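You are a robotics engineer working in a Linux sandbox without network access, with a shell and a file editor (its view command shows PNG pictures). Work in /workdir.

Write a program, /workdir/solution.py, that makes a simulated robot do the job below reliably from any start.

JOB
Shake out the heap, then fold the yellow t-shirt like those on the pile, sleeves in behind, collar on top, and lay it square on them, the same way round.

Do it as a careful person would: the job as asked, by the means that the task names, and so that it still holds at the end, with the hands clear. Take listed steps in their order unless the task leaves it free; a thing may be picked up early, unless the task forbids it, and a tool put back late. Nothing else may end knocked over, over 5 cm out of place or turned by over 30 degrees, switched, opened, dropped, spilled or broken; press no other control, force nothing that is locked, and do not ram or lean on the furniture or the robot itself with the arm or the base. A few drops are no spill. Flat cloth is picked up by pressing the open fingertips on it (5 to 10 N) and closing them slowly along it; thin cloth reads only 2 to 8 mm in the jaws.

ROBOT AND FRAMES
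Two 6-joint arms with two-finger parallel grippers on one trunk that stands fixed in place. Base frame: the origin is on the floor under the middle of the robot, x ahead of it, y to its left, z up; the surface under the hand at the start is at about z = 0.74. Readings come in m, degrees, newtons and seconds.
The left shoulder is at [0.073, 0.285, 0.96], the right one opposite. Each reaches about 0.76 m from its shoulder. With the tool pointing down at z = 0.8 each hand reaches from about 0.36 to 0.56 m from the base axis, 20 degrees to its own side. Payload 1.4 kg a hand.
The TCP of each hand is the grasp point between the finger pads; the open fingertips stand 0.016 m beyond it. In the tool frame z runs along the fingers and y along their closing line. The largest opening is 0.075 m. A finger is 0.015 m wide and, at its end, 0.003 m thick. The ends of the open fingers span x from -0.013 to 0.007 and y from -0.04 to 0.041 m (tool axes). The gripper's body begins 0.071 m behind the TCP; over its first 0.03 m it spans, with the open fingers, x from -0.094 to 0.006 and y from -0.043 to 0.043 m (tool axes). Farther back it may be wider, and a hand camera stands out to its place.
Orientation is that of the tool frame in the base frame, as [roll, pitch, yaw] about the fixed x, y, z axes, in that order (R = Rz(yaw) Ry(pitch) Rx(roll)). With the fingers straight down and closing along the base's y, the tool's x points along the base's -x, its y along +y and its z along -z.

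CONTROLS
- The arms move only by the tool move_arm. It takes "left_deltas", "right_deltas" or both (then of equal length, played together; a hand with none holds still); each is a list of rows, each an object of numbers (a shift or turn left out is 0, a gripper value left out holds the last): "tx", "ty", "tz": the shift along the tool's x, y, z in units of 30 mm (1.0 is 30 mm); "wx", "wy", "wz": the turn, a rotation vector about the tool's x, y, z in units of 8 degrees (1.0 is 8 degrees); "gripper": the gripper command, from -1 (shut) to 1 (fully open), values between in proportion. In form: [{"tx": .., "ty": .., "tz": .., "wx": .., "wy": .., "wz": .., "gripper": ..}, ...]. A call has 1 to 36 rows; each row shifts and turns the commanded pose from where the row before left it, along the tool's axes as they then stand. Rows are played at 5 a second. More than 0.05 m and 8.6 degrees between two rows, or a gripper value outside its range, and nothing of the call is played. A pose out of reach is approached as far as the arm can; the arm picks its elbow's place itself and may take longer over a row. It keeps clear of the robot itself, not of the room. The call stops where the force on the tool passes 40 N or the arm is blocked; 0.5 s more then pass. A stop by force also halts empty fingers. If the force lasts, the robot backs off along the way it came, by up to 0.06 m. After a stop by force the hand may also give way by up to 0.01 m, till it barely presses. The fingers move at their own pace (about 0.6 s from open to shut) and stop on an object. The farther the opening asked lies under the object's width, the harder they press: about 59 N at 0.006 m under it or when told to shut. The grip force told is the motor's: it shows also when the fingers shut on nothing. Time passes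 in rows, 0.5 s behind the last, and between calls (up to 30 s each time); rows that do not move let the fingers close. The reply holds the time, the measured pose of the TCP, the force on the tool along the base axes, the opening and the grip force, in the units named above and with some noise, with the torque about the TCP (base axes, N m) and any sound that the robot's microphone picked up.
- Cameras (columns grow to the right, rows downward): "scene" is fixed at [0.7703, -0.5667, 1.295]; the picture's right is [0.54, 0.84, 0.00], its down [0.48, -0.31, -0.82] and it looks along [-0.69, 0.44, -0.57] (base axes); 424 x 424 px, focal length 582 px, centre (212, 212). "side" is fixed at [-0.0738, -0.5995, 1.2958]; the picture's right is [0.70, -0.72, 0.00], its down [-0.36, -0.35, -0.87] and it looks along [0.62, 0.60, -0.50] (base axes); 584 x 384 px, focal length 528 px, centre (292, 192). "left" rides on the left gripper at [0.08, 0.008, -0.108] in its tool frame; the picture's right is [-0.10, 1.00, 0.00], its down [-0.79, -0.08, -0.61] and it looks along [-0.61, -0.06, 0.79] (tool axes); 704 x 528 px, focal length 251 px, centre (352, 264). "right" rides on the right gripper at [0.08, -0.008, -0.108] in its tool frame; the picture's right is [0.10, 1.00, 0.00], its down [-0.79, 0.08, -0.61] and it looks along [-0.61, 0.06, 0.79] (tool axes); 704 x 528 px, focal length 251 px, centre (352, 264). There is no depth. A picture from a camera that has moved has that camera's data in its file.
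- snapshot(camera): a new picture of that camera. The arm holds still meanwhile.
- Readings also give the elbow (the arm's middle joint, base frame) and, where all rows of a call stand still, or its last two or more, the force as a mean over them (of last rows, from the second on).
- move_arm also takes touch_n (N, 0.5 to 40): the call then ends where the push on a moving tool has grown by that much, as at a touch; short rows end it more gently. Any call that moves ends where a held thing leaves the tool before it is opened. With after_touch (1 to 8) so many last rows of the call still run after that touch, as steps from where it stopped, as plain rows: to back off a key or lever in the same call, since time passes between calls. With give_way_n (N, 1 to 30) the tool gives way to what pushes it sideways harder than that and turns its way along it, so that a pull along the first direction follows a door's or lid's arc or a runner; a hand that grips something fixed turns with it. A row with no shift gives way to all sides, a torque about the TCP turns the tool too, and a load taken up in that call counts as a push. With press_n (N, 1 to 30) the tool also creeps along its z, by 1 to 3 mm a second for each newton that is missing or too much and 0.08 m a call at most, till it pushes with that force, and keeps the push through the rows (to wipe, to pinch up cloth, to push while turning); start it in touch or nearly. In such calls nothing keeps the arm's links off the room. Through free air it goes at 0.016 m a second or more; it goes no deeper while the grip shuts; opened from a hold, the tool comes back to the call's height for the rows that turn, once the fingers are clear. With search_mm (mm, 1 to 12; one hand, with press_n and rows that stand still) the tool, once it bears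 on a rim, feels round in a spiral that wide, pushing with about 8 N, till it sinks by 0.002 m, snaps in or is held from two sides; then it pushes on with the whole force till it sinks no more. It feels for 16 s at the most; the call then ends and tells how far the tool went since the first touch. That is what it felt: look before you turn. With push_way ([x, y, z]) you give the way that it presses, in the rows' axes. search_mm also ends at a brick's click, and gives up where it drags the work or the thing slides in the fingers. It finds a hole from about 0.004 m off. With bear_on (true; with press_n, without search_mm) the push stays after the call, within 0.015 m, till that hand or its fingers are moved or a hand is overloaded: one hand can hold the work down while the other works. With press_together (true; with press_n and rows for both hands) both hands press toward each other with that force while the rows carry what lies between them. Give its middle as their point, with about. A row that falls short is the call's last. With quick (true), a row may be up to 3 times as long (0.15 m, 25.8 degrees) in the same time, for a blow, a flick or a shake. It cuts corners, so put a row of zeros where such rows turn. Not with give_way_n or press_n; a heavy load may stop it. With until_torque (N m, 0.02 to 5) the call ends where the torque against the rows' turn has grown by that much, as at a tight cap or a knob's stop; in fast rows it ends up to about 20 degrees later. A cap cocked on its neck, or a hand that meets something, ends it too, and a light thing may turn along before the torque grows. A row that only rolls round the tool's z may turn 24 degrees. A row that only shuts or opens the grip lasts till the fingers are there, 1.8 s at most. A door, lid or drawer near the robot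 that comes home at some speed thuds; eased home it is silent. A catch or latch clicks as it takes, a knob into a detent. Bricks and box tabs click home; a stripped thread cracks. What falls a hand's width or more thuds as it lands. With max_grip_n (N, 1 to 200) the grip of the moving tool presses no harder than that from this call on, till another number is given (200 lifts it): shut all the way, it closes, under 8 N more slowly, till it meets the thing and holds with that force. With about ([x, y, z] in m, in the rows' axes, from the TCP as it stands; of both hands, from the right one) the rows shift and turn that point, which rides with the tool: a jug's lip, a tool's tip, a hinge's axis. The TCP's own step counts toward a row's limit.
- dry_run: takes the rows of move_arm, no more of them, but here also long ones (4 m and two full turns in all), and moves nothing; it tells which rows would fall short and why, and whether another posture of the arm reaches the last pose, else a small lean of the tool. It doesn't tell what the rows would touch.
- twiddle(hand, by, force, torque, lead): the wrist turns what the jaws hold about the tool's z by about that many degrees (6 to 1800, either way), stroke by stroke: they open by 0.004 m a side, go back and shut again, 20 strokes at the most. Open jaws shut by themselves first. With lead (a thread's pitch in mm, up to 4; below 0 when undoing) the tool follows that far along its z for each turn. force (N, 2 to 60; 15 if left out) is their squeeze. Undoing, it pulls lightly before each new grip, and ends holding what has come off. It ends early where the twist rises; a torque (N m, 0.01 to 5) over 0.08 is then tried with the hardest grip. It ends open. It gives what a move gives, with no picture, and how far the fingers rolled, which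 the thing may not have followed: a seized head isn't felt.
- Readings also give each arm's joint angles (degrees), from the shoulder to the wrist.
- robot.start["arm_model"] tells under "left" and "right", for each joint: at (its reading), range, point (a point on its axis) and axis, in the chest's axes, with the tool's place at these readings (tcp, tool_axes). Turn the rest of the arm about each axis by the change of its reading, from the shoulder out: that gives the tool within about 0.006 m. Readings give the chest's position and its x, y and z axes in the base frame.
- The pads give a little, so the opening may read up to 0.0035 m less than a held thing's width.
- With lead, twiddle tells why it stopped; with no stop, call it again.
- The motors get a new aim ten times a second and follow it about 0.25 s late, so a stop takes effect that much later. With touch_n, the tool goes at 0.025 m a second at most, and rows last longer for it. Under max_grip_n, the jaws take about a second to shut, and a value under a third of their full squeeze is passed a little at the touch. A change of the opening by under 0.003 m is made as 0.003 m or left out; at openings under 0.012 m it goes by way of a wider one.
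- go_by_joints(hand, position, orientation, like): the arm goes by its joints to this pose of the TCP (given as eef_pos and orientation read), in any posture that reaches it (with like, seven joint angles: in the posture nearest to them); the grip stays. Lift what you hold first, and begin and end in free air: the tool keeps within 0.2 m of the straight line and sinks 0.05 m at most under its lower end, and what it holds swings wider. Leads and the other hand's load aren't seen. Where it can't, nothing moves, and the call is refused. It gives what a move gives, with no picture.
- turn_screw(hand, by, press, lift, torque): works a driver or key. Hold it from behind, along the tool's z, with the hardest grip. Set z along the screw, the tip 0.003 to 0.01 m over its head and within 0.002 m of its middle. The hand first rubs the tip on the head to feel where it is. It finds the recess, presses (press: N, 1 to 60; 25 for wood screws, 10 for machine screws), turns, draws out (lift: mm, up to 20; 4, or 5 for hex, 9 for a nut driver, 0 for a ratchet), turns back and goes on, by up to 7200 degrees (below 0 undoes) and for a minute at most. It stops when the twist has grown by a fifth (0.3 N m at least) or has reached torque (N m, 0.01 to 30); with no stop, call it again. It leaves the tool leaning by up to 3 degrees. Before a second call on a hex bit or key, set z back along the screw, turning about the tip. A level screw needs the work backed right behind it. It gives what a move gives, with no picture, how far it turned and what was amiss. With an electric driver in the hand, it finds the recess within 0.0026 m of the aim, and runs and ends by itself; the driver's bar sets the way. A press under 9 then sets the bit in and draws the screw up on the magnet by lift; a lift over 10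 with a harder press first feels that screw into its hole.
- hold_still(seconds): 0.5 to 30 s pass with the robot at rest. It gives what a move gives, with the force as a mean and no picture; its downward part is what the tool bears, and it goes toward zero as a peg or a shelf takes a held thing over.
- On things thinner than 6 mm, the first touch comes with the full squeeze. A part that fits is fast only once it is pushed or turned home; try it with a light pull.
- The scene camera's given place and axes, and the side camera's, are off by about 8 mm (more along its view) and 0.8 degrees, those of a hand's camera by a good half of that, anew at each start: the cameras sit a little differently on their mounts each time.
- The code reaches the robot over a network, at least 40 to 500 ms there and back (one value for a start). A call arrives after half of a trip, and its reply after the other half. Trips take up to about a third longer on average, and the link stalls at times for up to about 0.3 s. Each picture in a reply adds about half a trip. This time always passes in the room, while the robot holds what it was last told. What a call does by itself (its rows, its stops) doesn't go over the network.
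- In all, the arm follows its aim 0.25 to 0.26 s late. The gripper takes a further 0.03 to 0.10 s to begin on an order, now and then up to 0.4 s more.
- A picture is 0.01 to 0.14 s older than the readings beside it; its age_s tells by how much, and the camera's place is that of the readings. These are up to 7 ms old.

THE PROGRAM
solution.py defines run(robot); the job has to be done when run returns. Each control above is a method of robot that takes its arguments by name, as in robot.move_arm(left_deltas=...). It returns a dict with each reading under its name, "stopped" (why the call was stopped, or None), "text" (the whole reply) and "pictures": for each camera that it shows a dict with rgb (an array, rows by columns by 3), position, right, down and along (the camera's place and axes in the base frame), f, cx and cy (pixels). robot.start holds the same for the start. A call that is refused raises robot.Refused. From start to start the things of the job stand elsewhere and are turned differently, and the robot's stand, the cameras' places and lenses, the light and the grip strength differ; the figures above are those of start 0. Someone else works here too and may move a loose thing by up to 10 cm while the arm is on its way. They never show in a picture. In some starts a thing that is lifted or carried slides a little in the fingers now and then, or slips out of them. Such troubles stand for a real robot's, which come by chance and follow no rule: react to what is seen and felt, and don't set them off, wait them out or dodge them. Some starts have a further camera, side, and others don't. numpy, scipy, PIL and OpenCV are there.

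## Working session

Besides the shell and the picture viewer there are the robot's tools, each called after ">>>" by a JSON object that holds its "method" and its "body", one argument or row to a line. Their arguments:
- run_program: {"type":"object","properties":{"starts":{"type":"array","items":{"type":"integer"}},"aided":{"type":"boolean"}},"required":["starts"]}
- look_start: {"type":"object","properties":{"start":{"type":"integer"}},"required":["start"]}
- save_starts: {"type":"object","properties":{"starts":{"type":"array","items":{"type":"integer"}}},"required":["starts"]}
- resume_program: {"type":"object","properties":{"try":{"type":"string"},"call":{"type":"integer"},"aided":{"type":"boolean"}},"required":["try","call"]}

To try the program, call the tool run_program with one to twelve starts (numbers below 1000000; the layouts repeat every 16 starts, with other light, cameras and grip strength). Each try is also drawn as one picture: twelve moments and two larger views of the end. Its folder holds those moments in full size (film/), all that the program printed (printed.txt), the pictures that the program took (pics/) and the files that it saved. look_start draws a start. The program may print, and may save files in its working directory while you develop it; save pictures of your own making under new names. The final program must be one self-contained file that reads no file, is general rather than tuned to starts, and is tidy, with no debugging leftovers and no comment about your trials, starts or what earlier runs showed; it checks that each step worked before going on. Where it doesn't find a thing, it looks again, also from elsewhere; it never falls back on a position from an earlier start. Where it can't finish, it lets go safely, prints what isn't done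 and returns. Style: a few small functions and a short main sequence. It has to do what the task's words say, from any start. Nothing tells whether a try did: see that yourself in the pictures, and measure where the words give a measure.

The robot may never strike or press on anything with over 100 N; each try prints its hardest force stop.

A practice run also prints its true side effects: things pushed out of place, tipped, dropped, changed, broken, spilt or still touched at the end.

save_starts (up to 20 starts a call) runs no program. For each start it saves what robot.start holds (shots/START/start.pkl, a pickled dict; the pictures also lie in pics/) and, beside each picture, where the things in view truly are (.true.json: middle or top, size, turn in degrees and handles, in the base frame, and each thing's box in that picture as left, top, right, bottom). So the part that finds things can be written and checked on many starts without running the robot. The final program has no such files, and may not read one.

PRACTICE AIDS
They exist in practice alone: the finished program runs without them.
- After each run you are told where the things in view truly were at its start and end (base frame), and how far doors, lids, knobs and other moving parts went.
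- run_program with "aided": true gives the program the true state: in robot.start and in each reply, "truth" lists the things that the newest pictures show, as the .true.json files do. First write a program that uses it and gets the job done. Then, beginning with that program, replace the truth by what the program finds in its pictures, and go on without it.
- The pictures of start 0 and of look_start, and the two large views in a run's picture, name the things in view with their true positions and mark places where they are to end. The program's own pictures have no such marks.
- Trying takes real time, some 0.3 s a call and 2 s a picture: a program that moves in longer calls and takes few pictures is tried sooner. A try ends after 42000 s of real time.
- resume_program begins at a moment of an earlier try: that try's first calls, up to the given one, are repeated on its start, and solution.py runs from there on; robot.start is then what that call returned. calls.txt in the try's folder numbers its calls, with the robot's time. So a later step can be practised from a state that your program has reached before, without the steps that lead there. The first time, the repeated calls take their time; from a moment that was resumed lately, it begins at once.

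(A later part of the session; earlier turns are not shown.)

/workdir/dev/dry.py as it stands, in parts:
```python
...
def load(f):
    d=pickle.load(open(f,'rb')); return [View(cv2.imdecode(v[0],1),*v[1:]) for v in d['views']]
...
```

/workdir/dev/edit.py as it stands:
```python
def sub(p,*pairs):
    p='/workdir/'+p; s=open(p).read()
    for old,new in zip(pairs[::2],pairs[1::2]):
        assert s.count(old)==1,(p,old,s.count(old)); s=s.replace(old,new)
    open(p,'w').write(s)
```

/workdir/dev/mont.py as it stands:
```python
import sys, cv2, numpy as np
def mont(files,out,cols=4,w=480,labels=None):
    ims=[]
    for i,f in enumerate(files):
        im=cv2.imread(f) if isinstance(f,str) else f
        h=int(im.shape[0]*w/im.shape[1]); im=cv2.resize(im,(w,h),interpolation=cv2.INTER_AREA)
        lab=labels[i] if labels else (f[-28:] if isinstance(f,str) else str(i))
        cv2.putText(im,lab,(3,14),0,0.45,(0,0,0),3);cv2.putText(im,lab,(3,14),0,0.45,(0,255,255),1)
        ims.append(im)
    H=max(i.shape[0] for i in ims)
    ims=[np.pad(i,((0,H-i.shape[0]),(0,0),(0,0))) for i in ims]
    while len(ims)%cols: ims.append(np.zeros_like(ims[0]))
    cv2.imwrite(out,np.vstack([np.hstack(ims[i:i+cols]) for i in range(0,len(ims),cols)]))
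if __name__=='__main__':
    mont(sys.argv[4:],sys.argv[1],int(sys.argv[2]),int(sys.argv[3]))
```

```bash
cd /workdir
cat > dev/brief.sh <<'E'
#!/bin/sh
for d in /workdir/runs/$1_start*; do echo "== ${d##*start}"; grep -E "INTERR|Interrupted:|shut|strained|after_" $d/log.txt | sed -E 's/^ *([0-9]+)\.[0-9] +[0-9]+ /\1 /; s/ call .*//; s/the commanded pose is now the measured one//; s/the cloth is not in the fingers/EMPTY/; s/INTERRUPTED/!!/; s/out of reach, approached as far as the arm can: //; s/d[0-9]+_after_/>/; s/\(.left., /L/; s/\(.right., /R/; s/shut \[//; s/\)\]//; s/\), / /; s/0\.00([0-9])/\1./g' | cut -c1-130 | tr -s ' ' | awk '{printf "%s | ", $0} END {print ""}'; done
E
chmod +x dev/brief.sh; dev/brief.sh 009
```

```text
== 0
32 >None | 44 R3.8 | 59 L3.5 | 76 R4.1 | 110 >shake | 118 L2.4 R1.9 | 149 >sleeves | 159 L0.0 R1.9 | 159 !! EMPTY | 173 >sleeves! | 183 !! right hand row 24 (row 24: the arm would meet the other arm; short by 0.011 m and 5.0 degrees) | 196 >shake! | 206 !! right hand row 24 (row 24: the arm would meet the other arm; short by 0.013 m and 5.0 degrees) | 219 >shake! | 229 !! right hand row 24 (row 24: the arm would meet the other arm; short by 0.013 m and 5.0 degrees) | 
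== 1
34 >None | 48 R3.8 | 63 L4. | 80 R3.8 | 112 >shake | 121 L2.7 R2.3 | 155 >sleeves | 166 L4. R2.5 | 196 >flat | 214 L2. R2.2 | 238 >half | 238 strained False [0.28 -0.266j 0.407-0.345j] 0.728 222 3.9 [ 13.88 18.051 -13.308 0.511 -0.644 -0.041] | 238 !! out of reach | 253 >pile! | 253 strained False [0.279-0.266j 0.406-0.346j] 0.728 222 3.8 [ 13.025 18.871 -11.951 2.501 -1.097 -0.201] | 253 !! out of reach | 268 >pile! | 281 R3.4 | 296 L4. | 313 R3.2 | 346 >shake | 352 !! left hand row 21 (row 21: the arm would meet the robot's body; short by 0.035 m and 2.0 degrees) | 364 >sleeves! | 
== 10
42 >None | 56 R4. | 72 L3. | 92 R2. | 131 >shake | 144 R4. | 160 L2.6 | 179 R3. | 218 >shake | 230 R4.6 | 247 L2.6 | 266 R4. | 305 >shake | 310 strained False [0.177+9.j] 0.728 205 8.1 [-11.399 1.049 -7.109] | 310 !! out of reach | 323 >shake! | 333 L4.3 R3.3 | 370 >sleeves | 
== 11
32 >None | 44 R3.5 | 59 L3.8 | 75 R3.5 | 109 >shake | 117 L3.5 R4.2 | 150 >sleeves | 160 L4.2 R4.8 | 189 >flat | 201 L2.9 R3.8 | 225 >half | 234 L1. R1.9 | 245 !! left hand row 8 (row 8: the arm would meet the other arm; short by 0.013 m and 2.0 degrees) | <run_path>.Interrupted: left hand row 8 (row 8: the arm would meet the other arm; short by 0.013 m and 2.0 degrees) | <run_path>.Interrupted: right hand row 6 (row 6: the arm would meet the other arm; short by 0.014 m and 0.0 degrees) | 
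== 14
31 >None | 43 R4.1 | 58 L3.4 | 75 R4.1 | 108 >shake | 116 L3.4 R3.7 | 148 >sleeves | 157 L2.7 R3.1 | 187 >flat | 197 L1.7 R2.7 | 216 >half | 227 L2.4 R2. | 230 !! EMPTY | 245 >pile! | 258 R2. | 273 L3.4 | 290 R1.7 | 325 >shake | 335 !! right hand row 23 (row 23: the arm would meet the other arm; short by 8. m and 4.0 degrees) | 347 >shake! | 357 !! right hand row 22 (row 22: the arm would meet the other arm; short by 5. m and 2.0 degrees) | 369 >shake! | 
== 2
33 >None | 46 R5. | 62 L2.9 | 81 R5. | 116 >shake | 124 L3.6 R4.4 | 158 >sleeves | 167 L2.3 R2.7 | 198 >flat | 198 strained False [0.46-0.054j 0.5 -0.422j] 0.728 213 1.6 [-0.127 -0.624 1.488 0. -0. 0. ] | 207 L1.3 R2.3 | 243 >sleeves | 254 L2.1 R3.6 | 284 >flat | 288 strained False [0.195-0.134j] 0.728 205 5.6 [ 2.913 11.573 31.363] | 288 !! out of reach | 301 >shake! | 305 strained False [0.197-0.134j] 0.728 207 3.6 [-20.407 39.659 111.863] | 305 !! out of reach | 317 >shake! | 322 strained False [0.197-0.134j] 0.728 207 3.6 [-20.396 39.661 111.862] | 322 !! out of reach | 
== 3
37 >None | 50 R2.3 | 55 !! right hand row 3 (row 3: the arm can't take that pose from this posture; short by 3. m and 0.0 degrees) | 76 >shake! | 90 R4.1 | 105 L4.8 | 123 R4.4 | 157 >shake | 166 L1.2 R4.1 | 200 >sleeves | 211 !! right hand row 26 (row 26: the arm would meet the other arm; short by 0.01 m and 5.0 degrees) | 225 >shake! | 236 !! right hand row 26 (row 26: the arm would meet the other arm; short by 0.016 m and 8.0 degrees) | 250 >shake! | 261 !! right hand row 24 (row 24: the arm would meet the other arm; short by 5. m and 2.0 degrees) | 
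== 4
29 >None | 42 R4.9 | 56 L3.6 | 72 R3.4 | 108 >shake | 115 L3.4 R3.9 | 149 >sleeves | 158 L3.1 R2.9 | 187 >flat | 199 R3.1 | 204 !! right hand row 7 (row 7: the arm can't take that pose from this posture; short by 5. m and 0.0 degrees) | 224 >shake! | 233 !! right hand row 24 (row 24: the arm would meet the other arm; short by 0.039 m and 0.0 degrees) | 246 >shake! | 255 !! right hand row 24 (row 24: the arm would meet the other arm; short by 0.037 m and 0.0 degrees) | 
== 5
32 >None | 43 R5.1 | 58 L4.1 | 75 R4.3 | 109 >shake | 117 L2.4 R4.9 | 149 >sleeves | 157 L3. R1.9 | 186 >flat | 195 L1.6 R1.9 | 215 >half | 225 L4.6 R4.9 | 255 >pile | 
== 6
31 >None | 44 R2.2 | 57 L4.6 | 75 R4. | 105 >shake | 115 L0.0 R4. | 115 !! EMPTY | 130 >flat! | 140 L3.9 R3.7 | 170 >flat | 182 L3.2 R2.5 | 206 >half | 216 L3.2 R1.8 | 227 !! left hand row 4 (row 4: the arm would meet the other arm; short by 0.017 m and 5.0 degrees) | 244 >pile! | 248 strained False [0.448+0.225j] 0.728 86 7.2 [-0.936 6.203 9.274] | 248 !! out of reach | 260 >shake! | 264 strained False [0.45+0.226j] 0.728 86 7.2 [-1.607 3.257 5.246] | 264 !! out of reach | 276 >shake! | 280 strained False [0.45+0.226j] 0.728 86 7.3 [-1.545 3.323 5.023] | 280 !! out of reach | 
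== 7
37 >None | 50 R4.1 | 65 L4.3 | 84 R2.9 | 119 >shake | 128 L1.9 R1.5 | 164 >sleeves | 174 L2.7 R2. | 205 >flat | 215 L1.9 R3.7 | 235 >half | 244 L2.6 R2. | 273 >pile | 
== 8
31 >None | 44 R3.8 | 59 L4. | 76 R4.3 | 109 >shake | 118 L2.6 R4.9 | 150 >sleeves | 160 !! right hand row 23 (row 23: the arm would meet the other arm; short by 0.017 m and 6.0 degrees) | 172 >shake! | 182 !! right hand row 23 (row 23: the arm would meet the other arm; short by 0.019 m and 7.0 degrees) | 195 >shake! | 204 !! right hand row 23 (row 23: the arm would meet the other arm; short by 0.018 m and 7.0 degrees) | 
```

```bash
cd /workdir && python3 dev/show.py dev/m1.png 5 384 runs/009_start*/d*_after_shake.pkl; python3 dev/show.py dev/m2.png 5 384 runs/009_start*/d*_after_sleeves.pkl runs/009_start*/d*_after_flat.pkl
```

```text
(no output)
```

View /workdir/dev/m1.png

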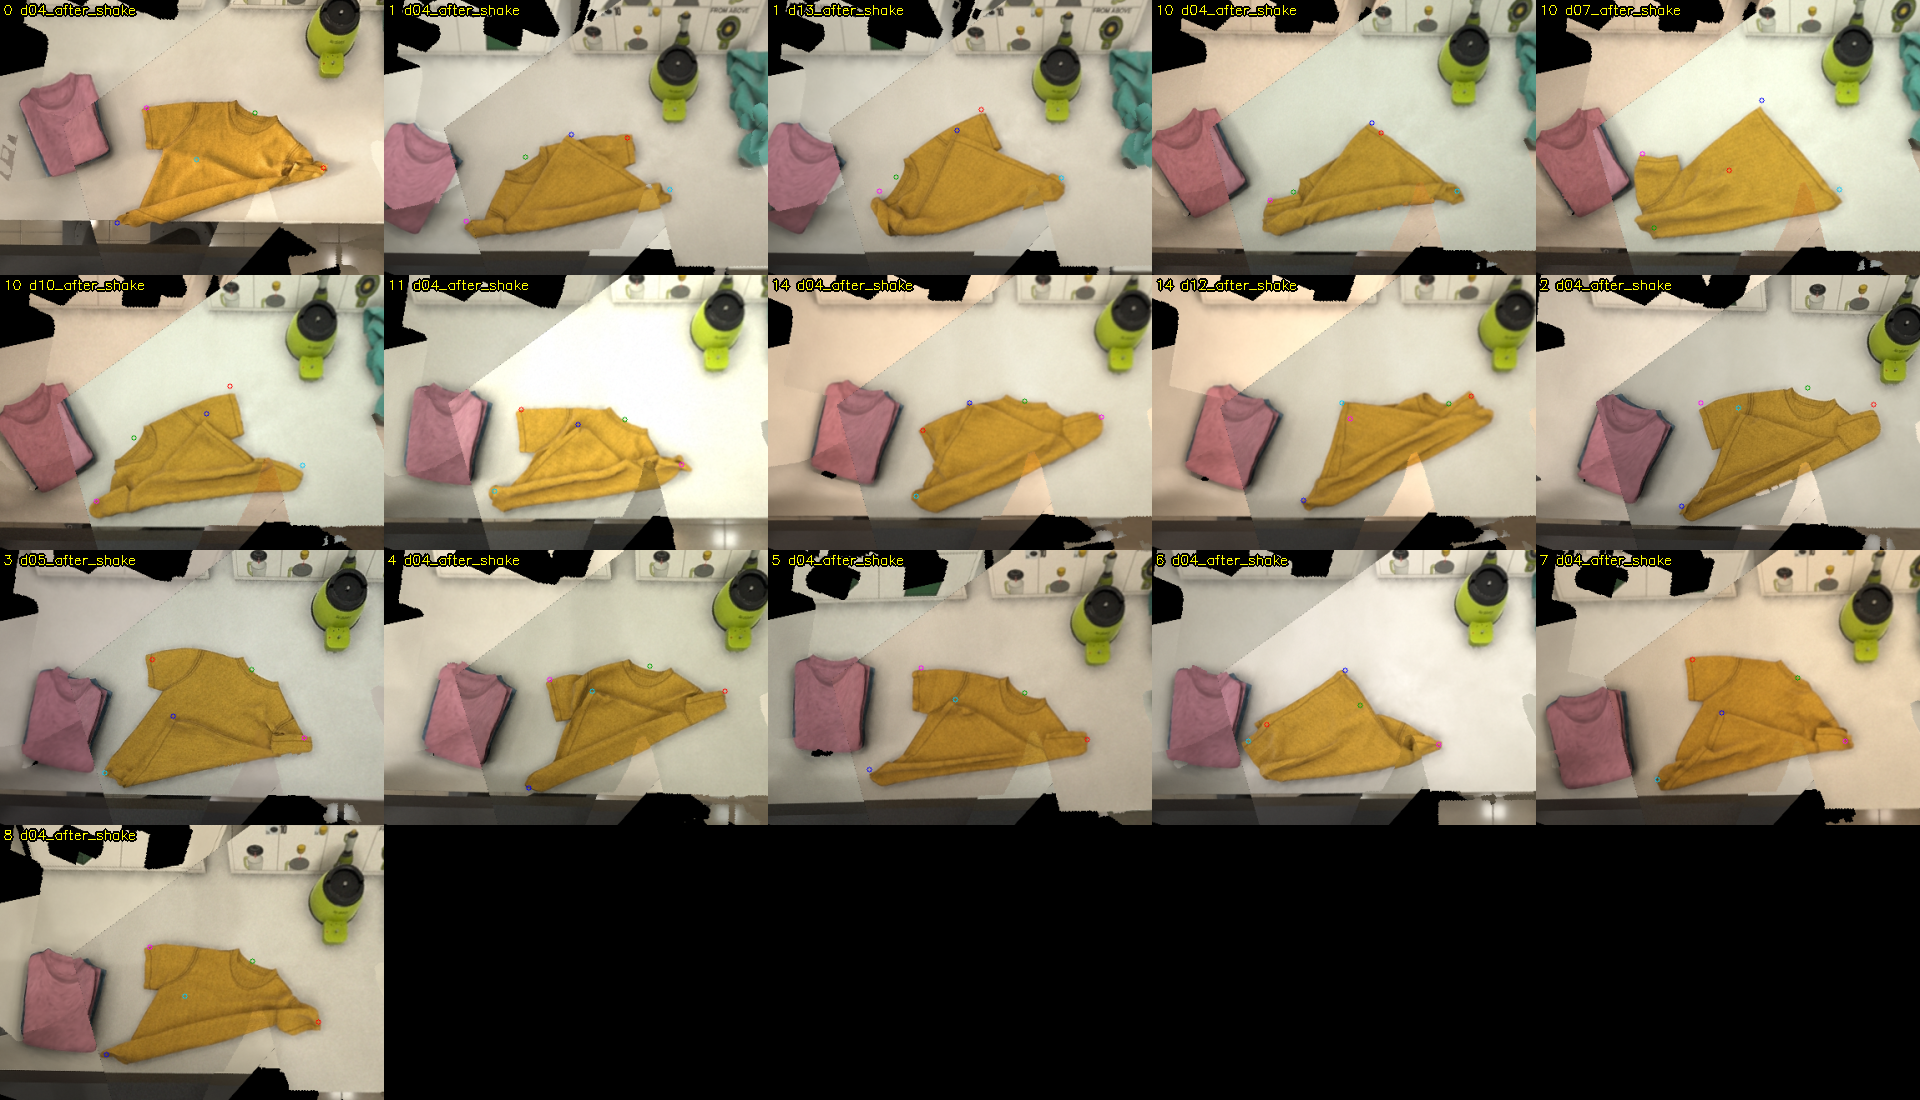

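View /workdir/dev/m2.png

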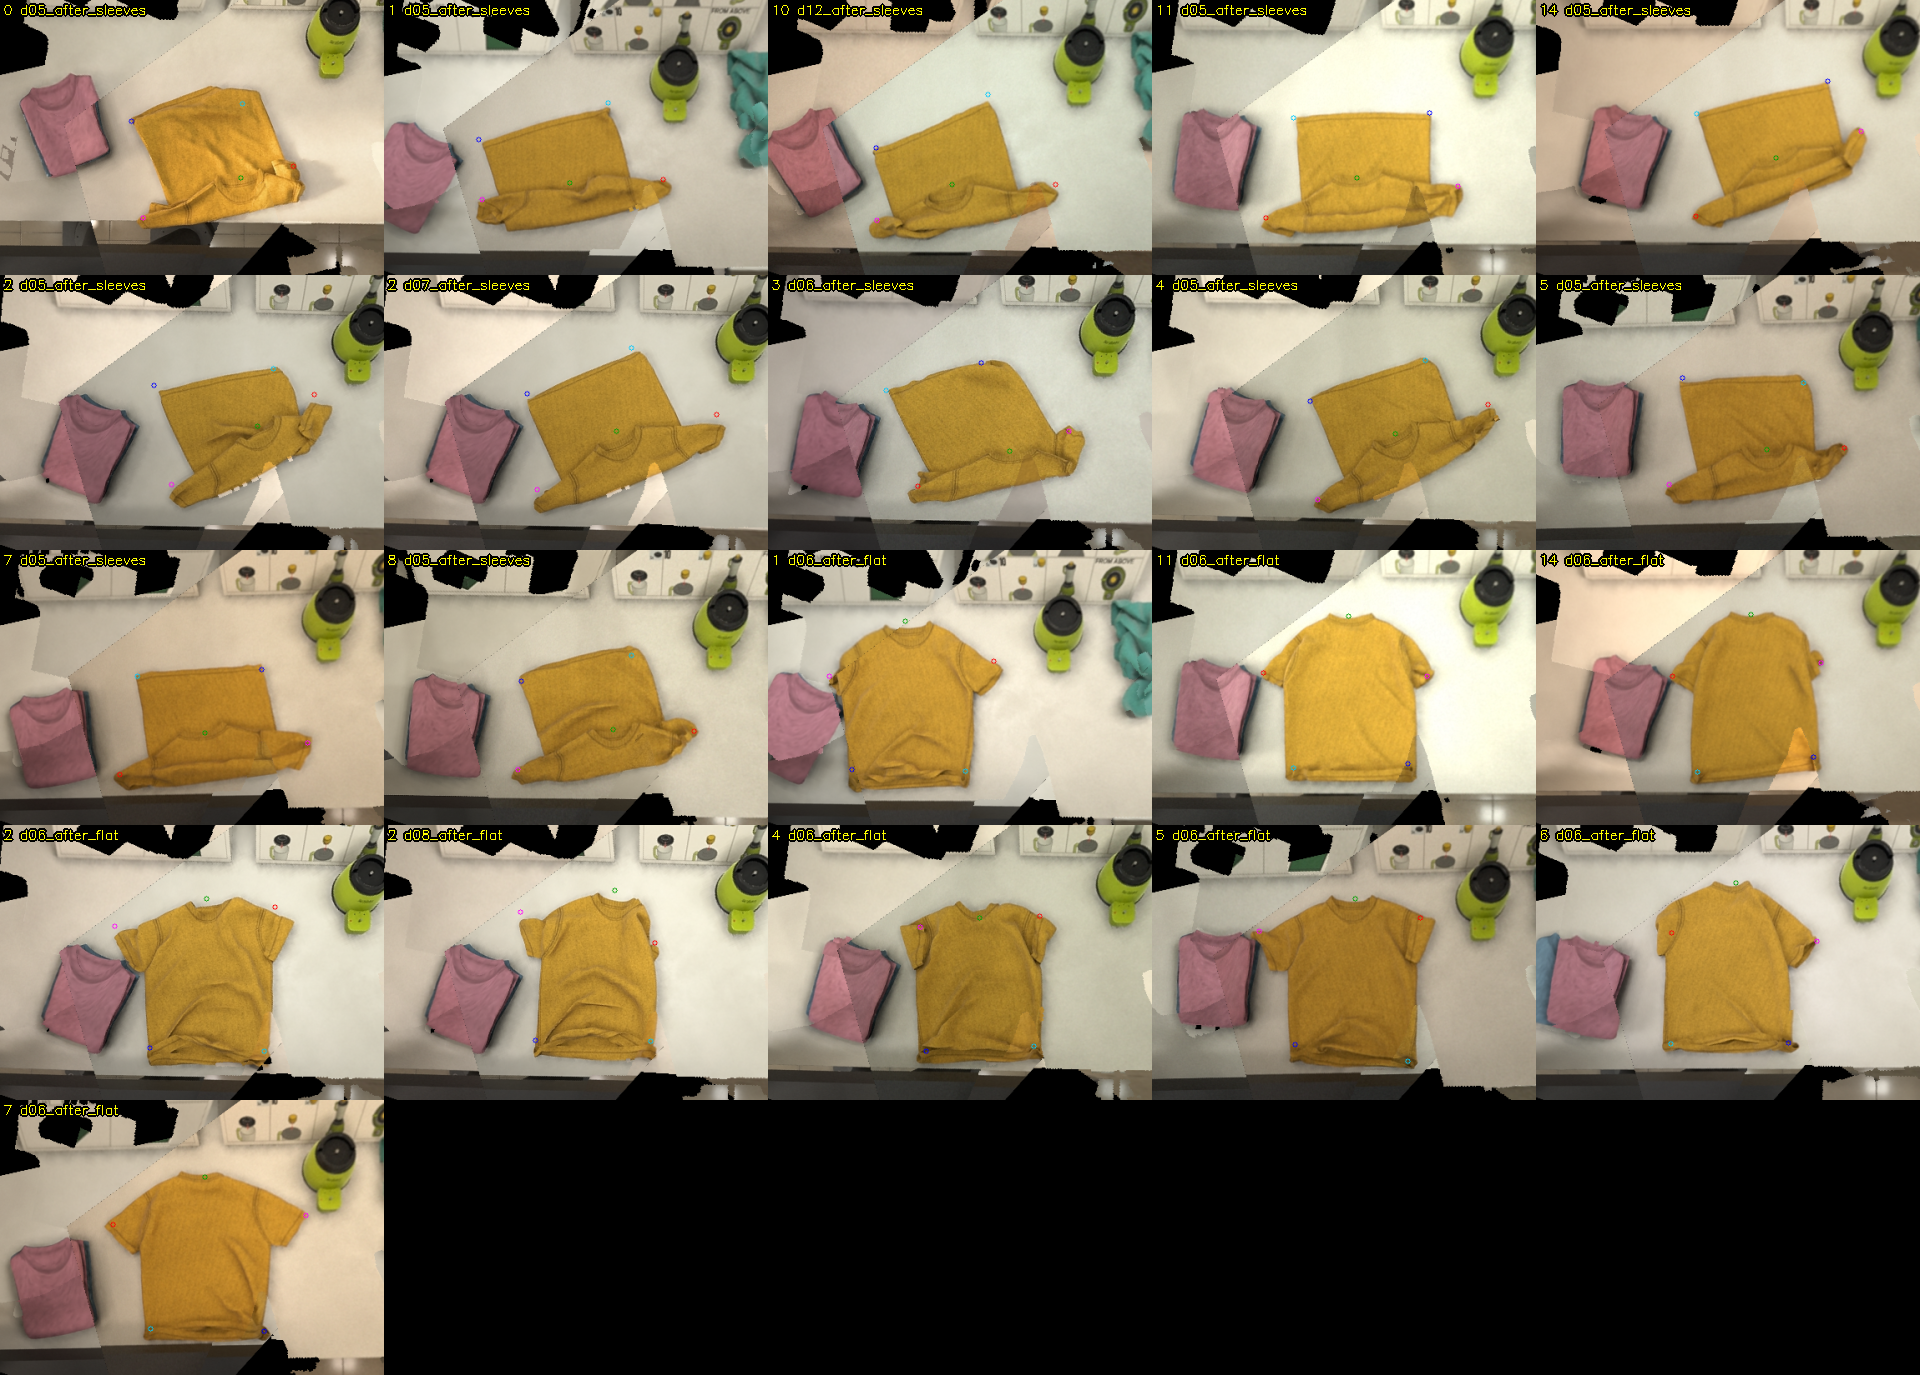

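```bash
cd /workdir && python3 dev/show.py dev/m1.png 3 640 runs/009_start*/d*_after_half.pkl runs/009_start{5,7}/d*_after_pile.pkl runs/009_start6/d*_after_pile\!.pkl; python3 dev/show.py dev/m2.png 6 320 $(ls runs/009_start{5,7,6,11,14,1}/d*.jpg)
```

```text
(no output)
```

View /workdir/dev/m1.png

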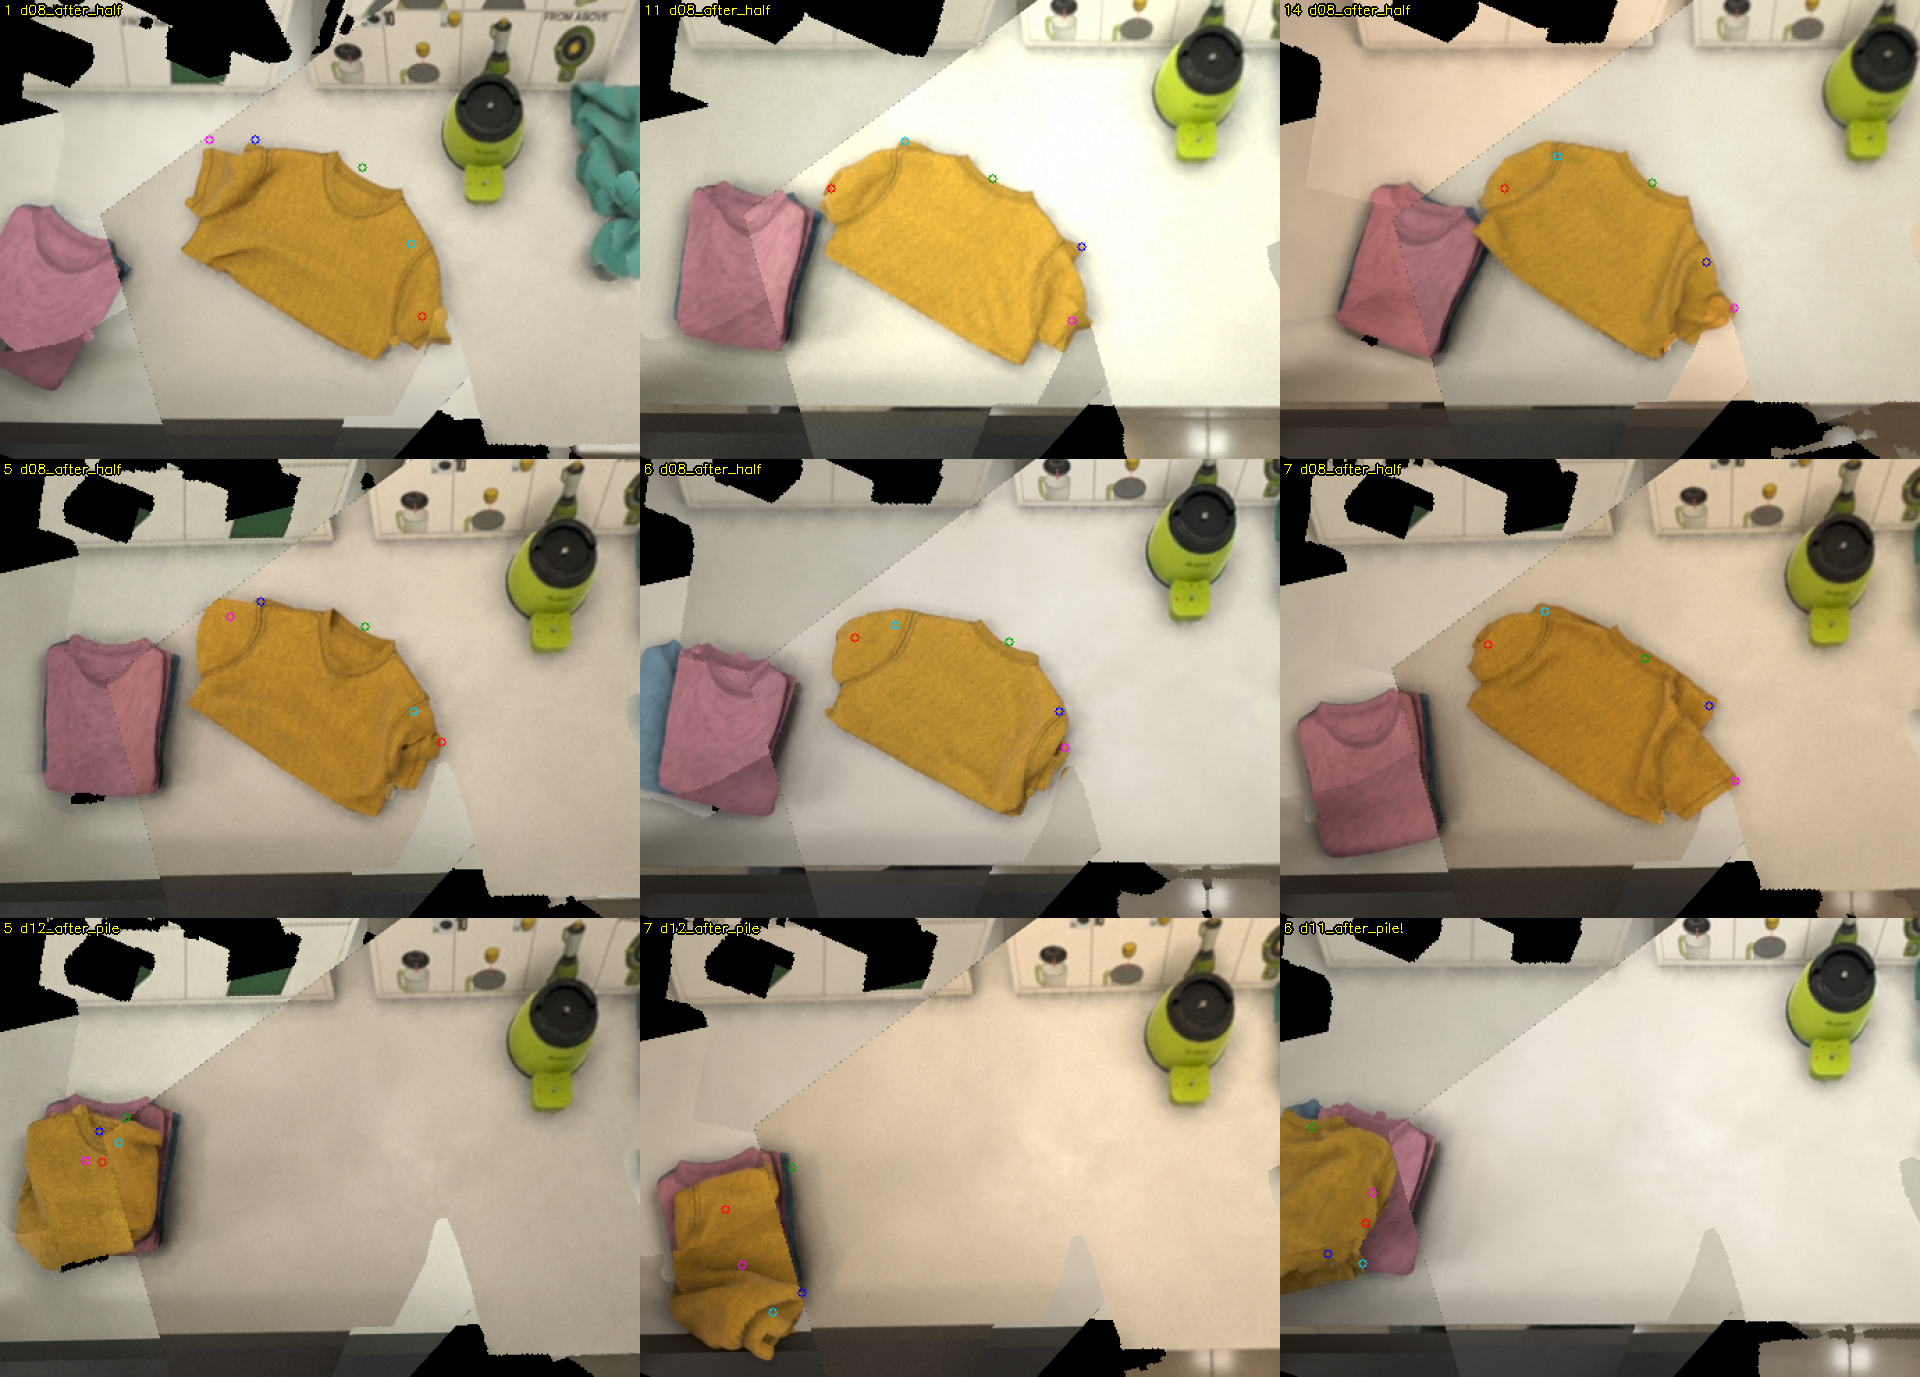

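View /workdir/dev/m2.png

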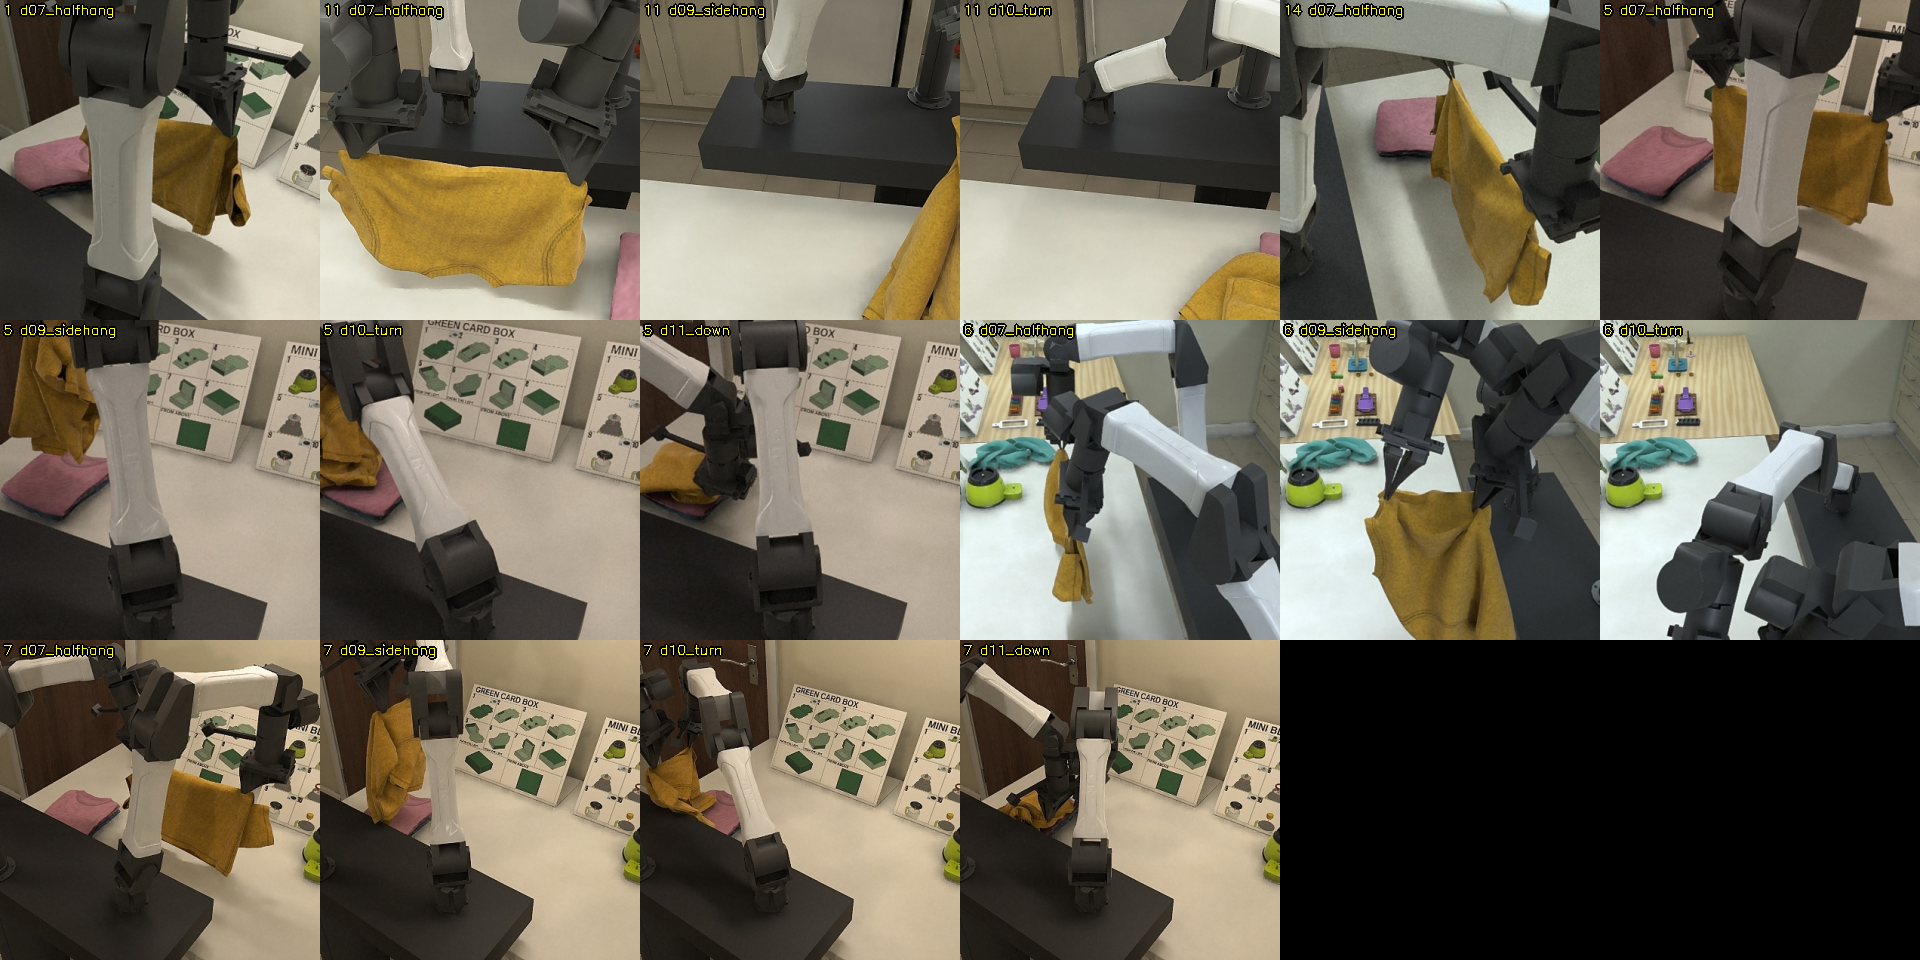

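```bash
cd /workdir
python3 - <<'E'
import json,glob,numpy as np
for s in range(16):
    T={}
    for f in glob.glob(f'/workdir/shots/{s}/pics/*.true.json'):
        d=json.load(open(f)); 
        for t in (d if isinstance(d,list) else d.get('things',d.get('truth',[]))): T[t['name']]=t
    p=[t for n,t in T.items() if 'pink' in n]
    if s==5: print({n:{k:v for k,v in t.items() if k not in('box','name')} for n,t in T.items() if 'leaf' in n or 'blender' in n or 'pink' in n})
    if p: print(s,p[0].get('middle'),[v for k,v in p[0].items() if 'turn' in k],end=' | ')
E
echo; for s in 0 2 3 4 5 8 1 7; do grep -A1 -E "after_(sleeves|flat) " runs/009_start$s/log.txt | grep HALVED | sed -E "s/.*'FLAT': (.*)'LEFT_TOP.*/$s \1/"; done
```

```text
0 None [] | 1 None [] | 2 None [] | 3 None [] | 4 None [] | {'folded pink t-shirt': {'centre': [0.381, 0.074, 0.771], 'size': [0.189, 0.229, 0.021], 'yaw': -94.0, 'tilt': 0, 'foot_top_z': [0.761, 0.782]}, 'mini blender base': {'centre': [0.539, -0.553, 0.782], 'size': [0.12, 0.162, 0.084], 'yaw': -90.0, 'tilt': 0, 'foot_top_z': [0.74, 0.824]}}
5 None [] | 6 None [] | 7 None [] | 8 None [] | 9 None [] | 10 None [] | 11 None [] | 12 None [] | 13 None [] | 14 None [] | 15 None [] | 
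0 ((0.47-0.41j), -58, (0.52)), 'HEM': ((0.63-0.24j), 13, (0.79)), 
2 ((0.45-0.48j), -71, (0.44)), 'HEM': ((0.08-0.38j), -168, (0.85)), 
2 ((0.56-0.26j), 2, (0.6)), 'HEM': ((0.59-0.27j), 1, (0.72)), 
2 ((0.42-0.46j), -74, (0.52)), 'HEM': ((0.12-0.41j), -157, (0.94)), 
2 ((0.57-0.32j), -6, (0.61)), 'HEM': ((0.6-0.27j), -2, (0.73)), 
3 ((0.39-0.52j), -84, (0.58)), 'HEM': ((0.11-0.33j), -163, (0.76)), 
4 ((0.43-0.49j), -73, (0.51)), 'HEM': ((0.1-0.42j), -162, (0.88)), 
4 ((0.56-0.31j), -7, (0.62)), 'HEM': ((0.59-0.25j), 2, (0.79)), 
5 ((0.4-0.44j), -81, (0.51)), 'HEM': ((0.07-0.29j), -176, (0.86)), 
5 ((0.57-0.24j), 1, (0.83)), 'HEM': ((0.58-0.26j), -2, (0.9)), 
8 ((0.37-0.43j), -84, (0.51)), 'HEM': ((0.07-0.33j), -167, (0.77)), 
1 ((0.09-0.26j), -162, (0.46)), 'HEM': ((0.04-0.27j), -164, (0.98)), 
1 ((0.56-0.09j), 3, (0.73)), 'HEM': ((0.59-0.1j), 2, (0.74)), 
7 ((0.35-0.42j), -85, (0.49)), 'HEM': ((0.03-0.27j), -176, (0.9)), 
7 ((0.57-0.23j), 5, (0.79)), 'HEM': ((0.58-0.26j), 0, (0.77)), 
```

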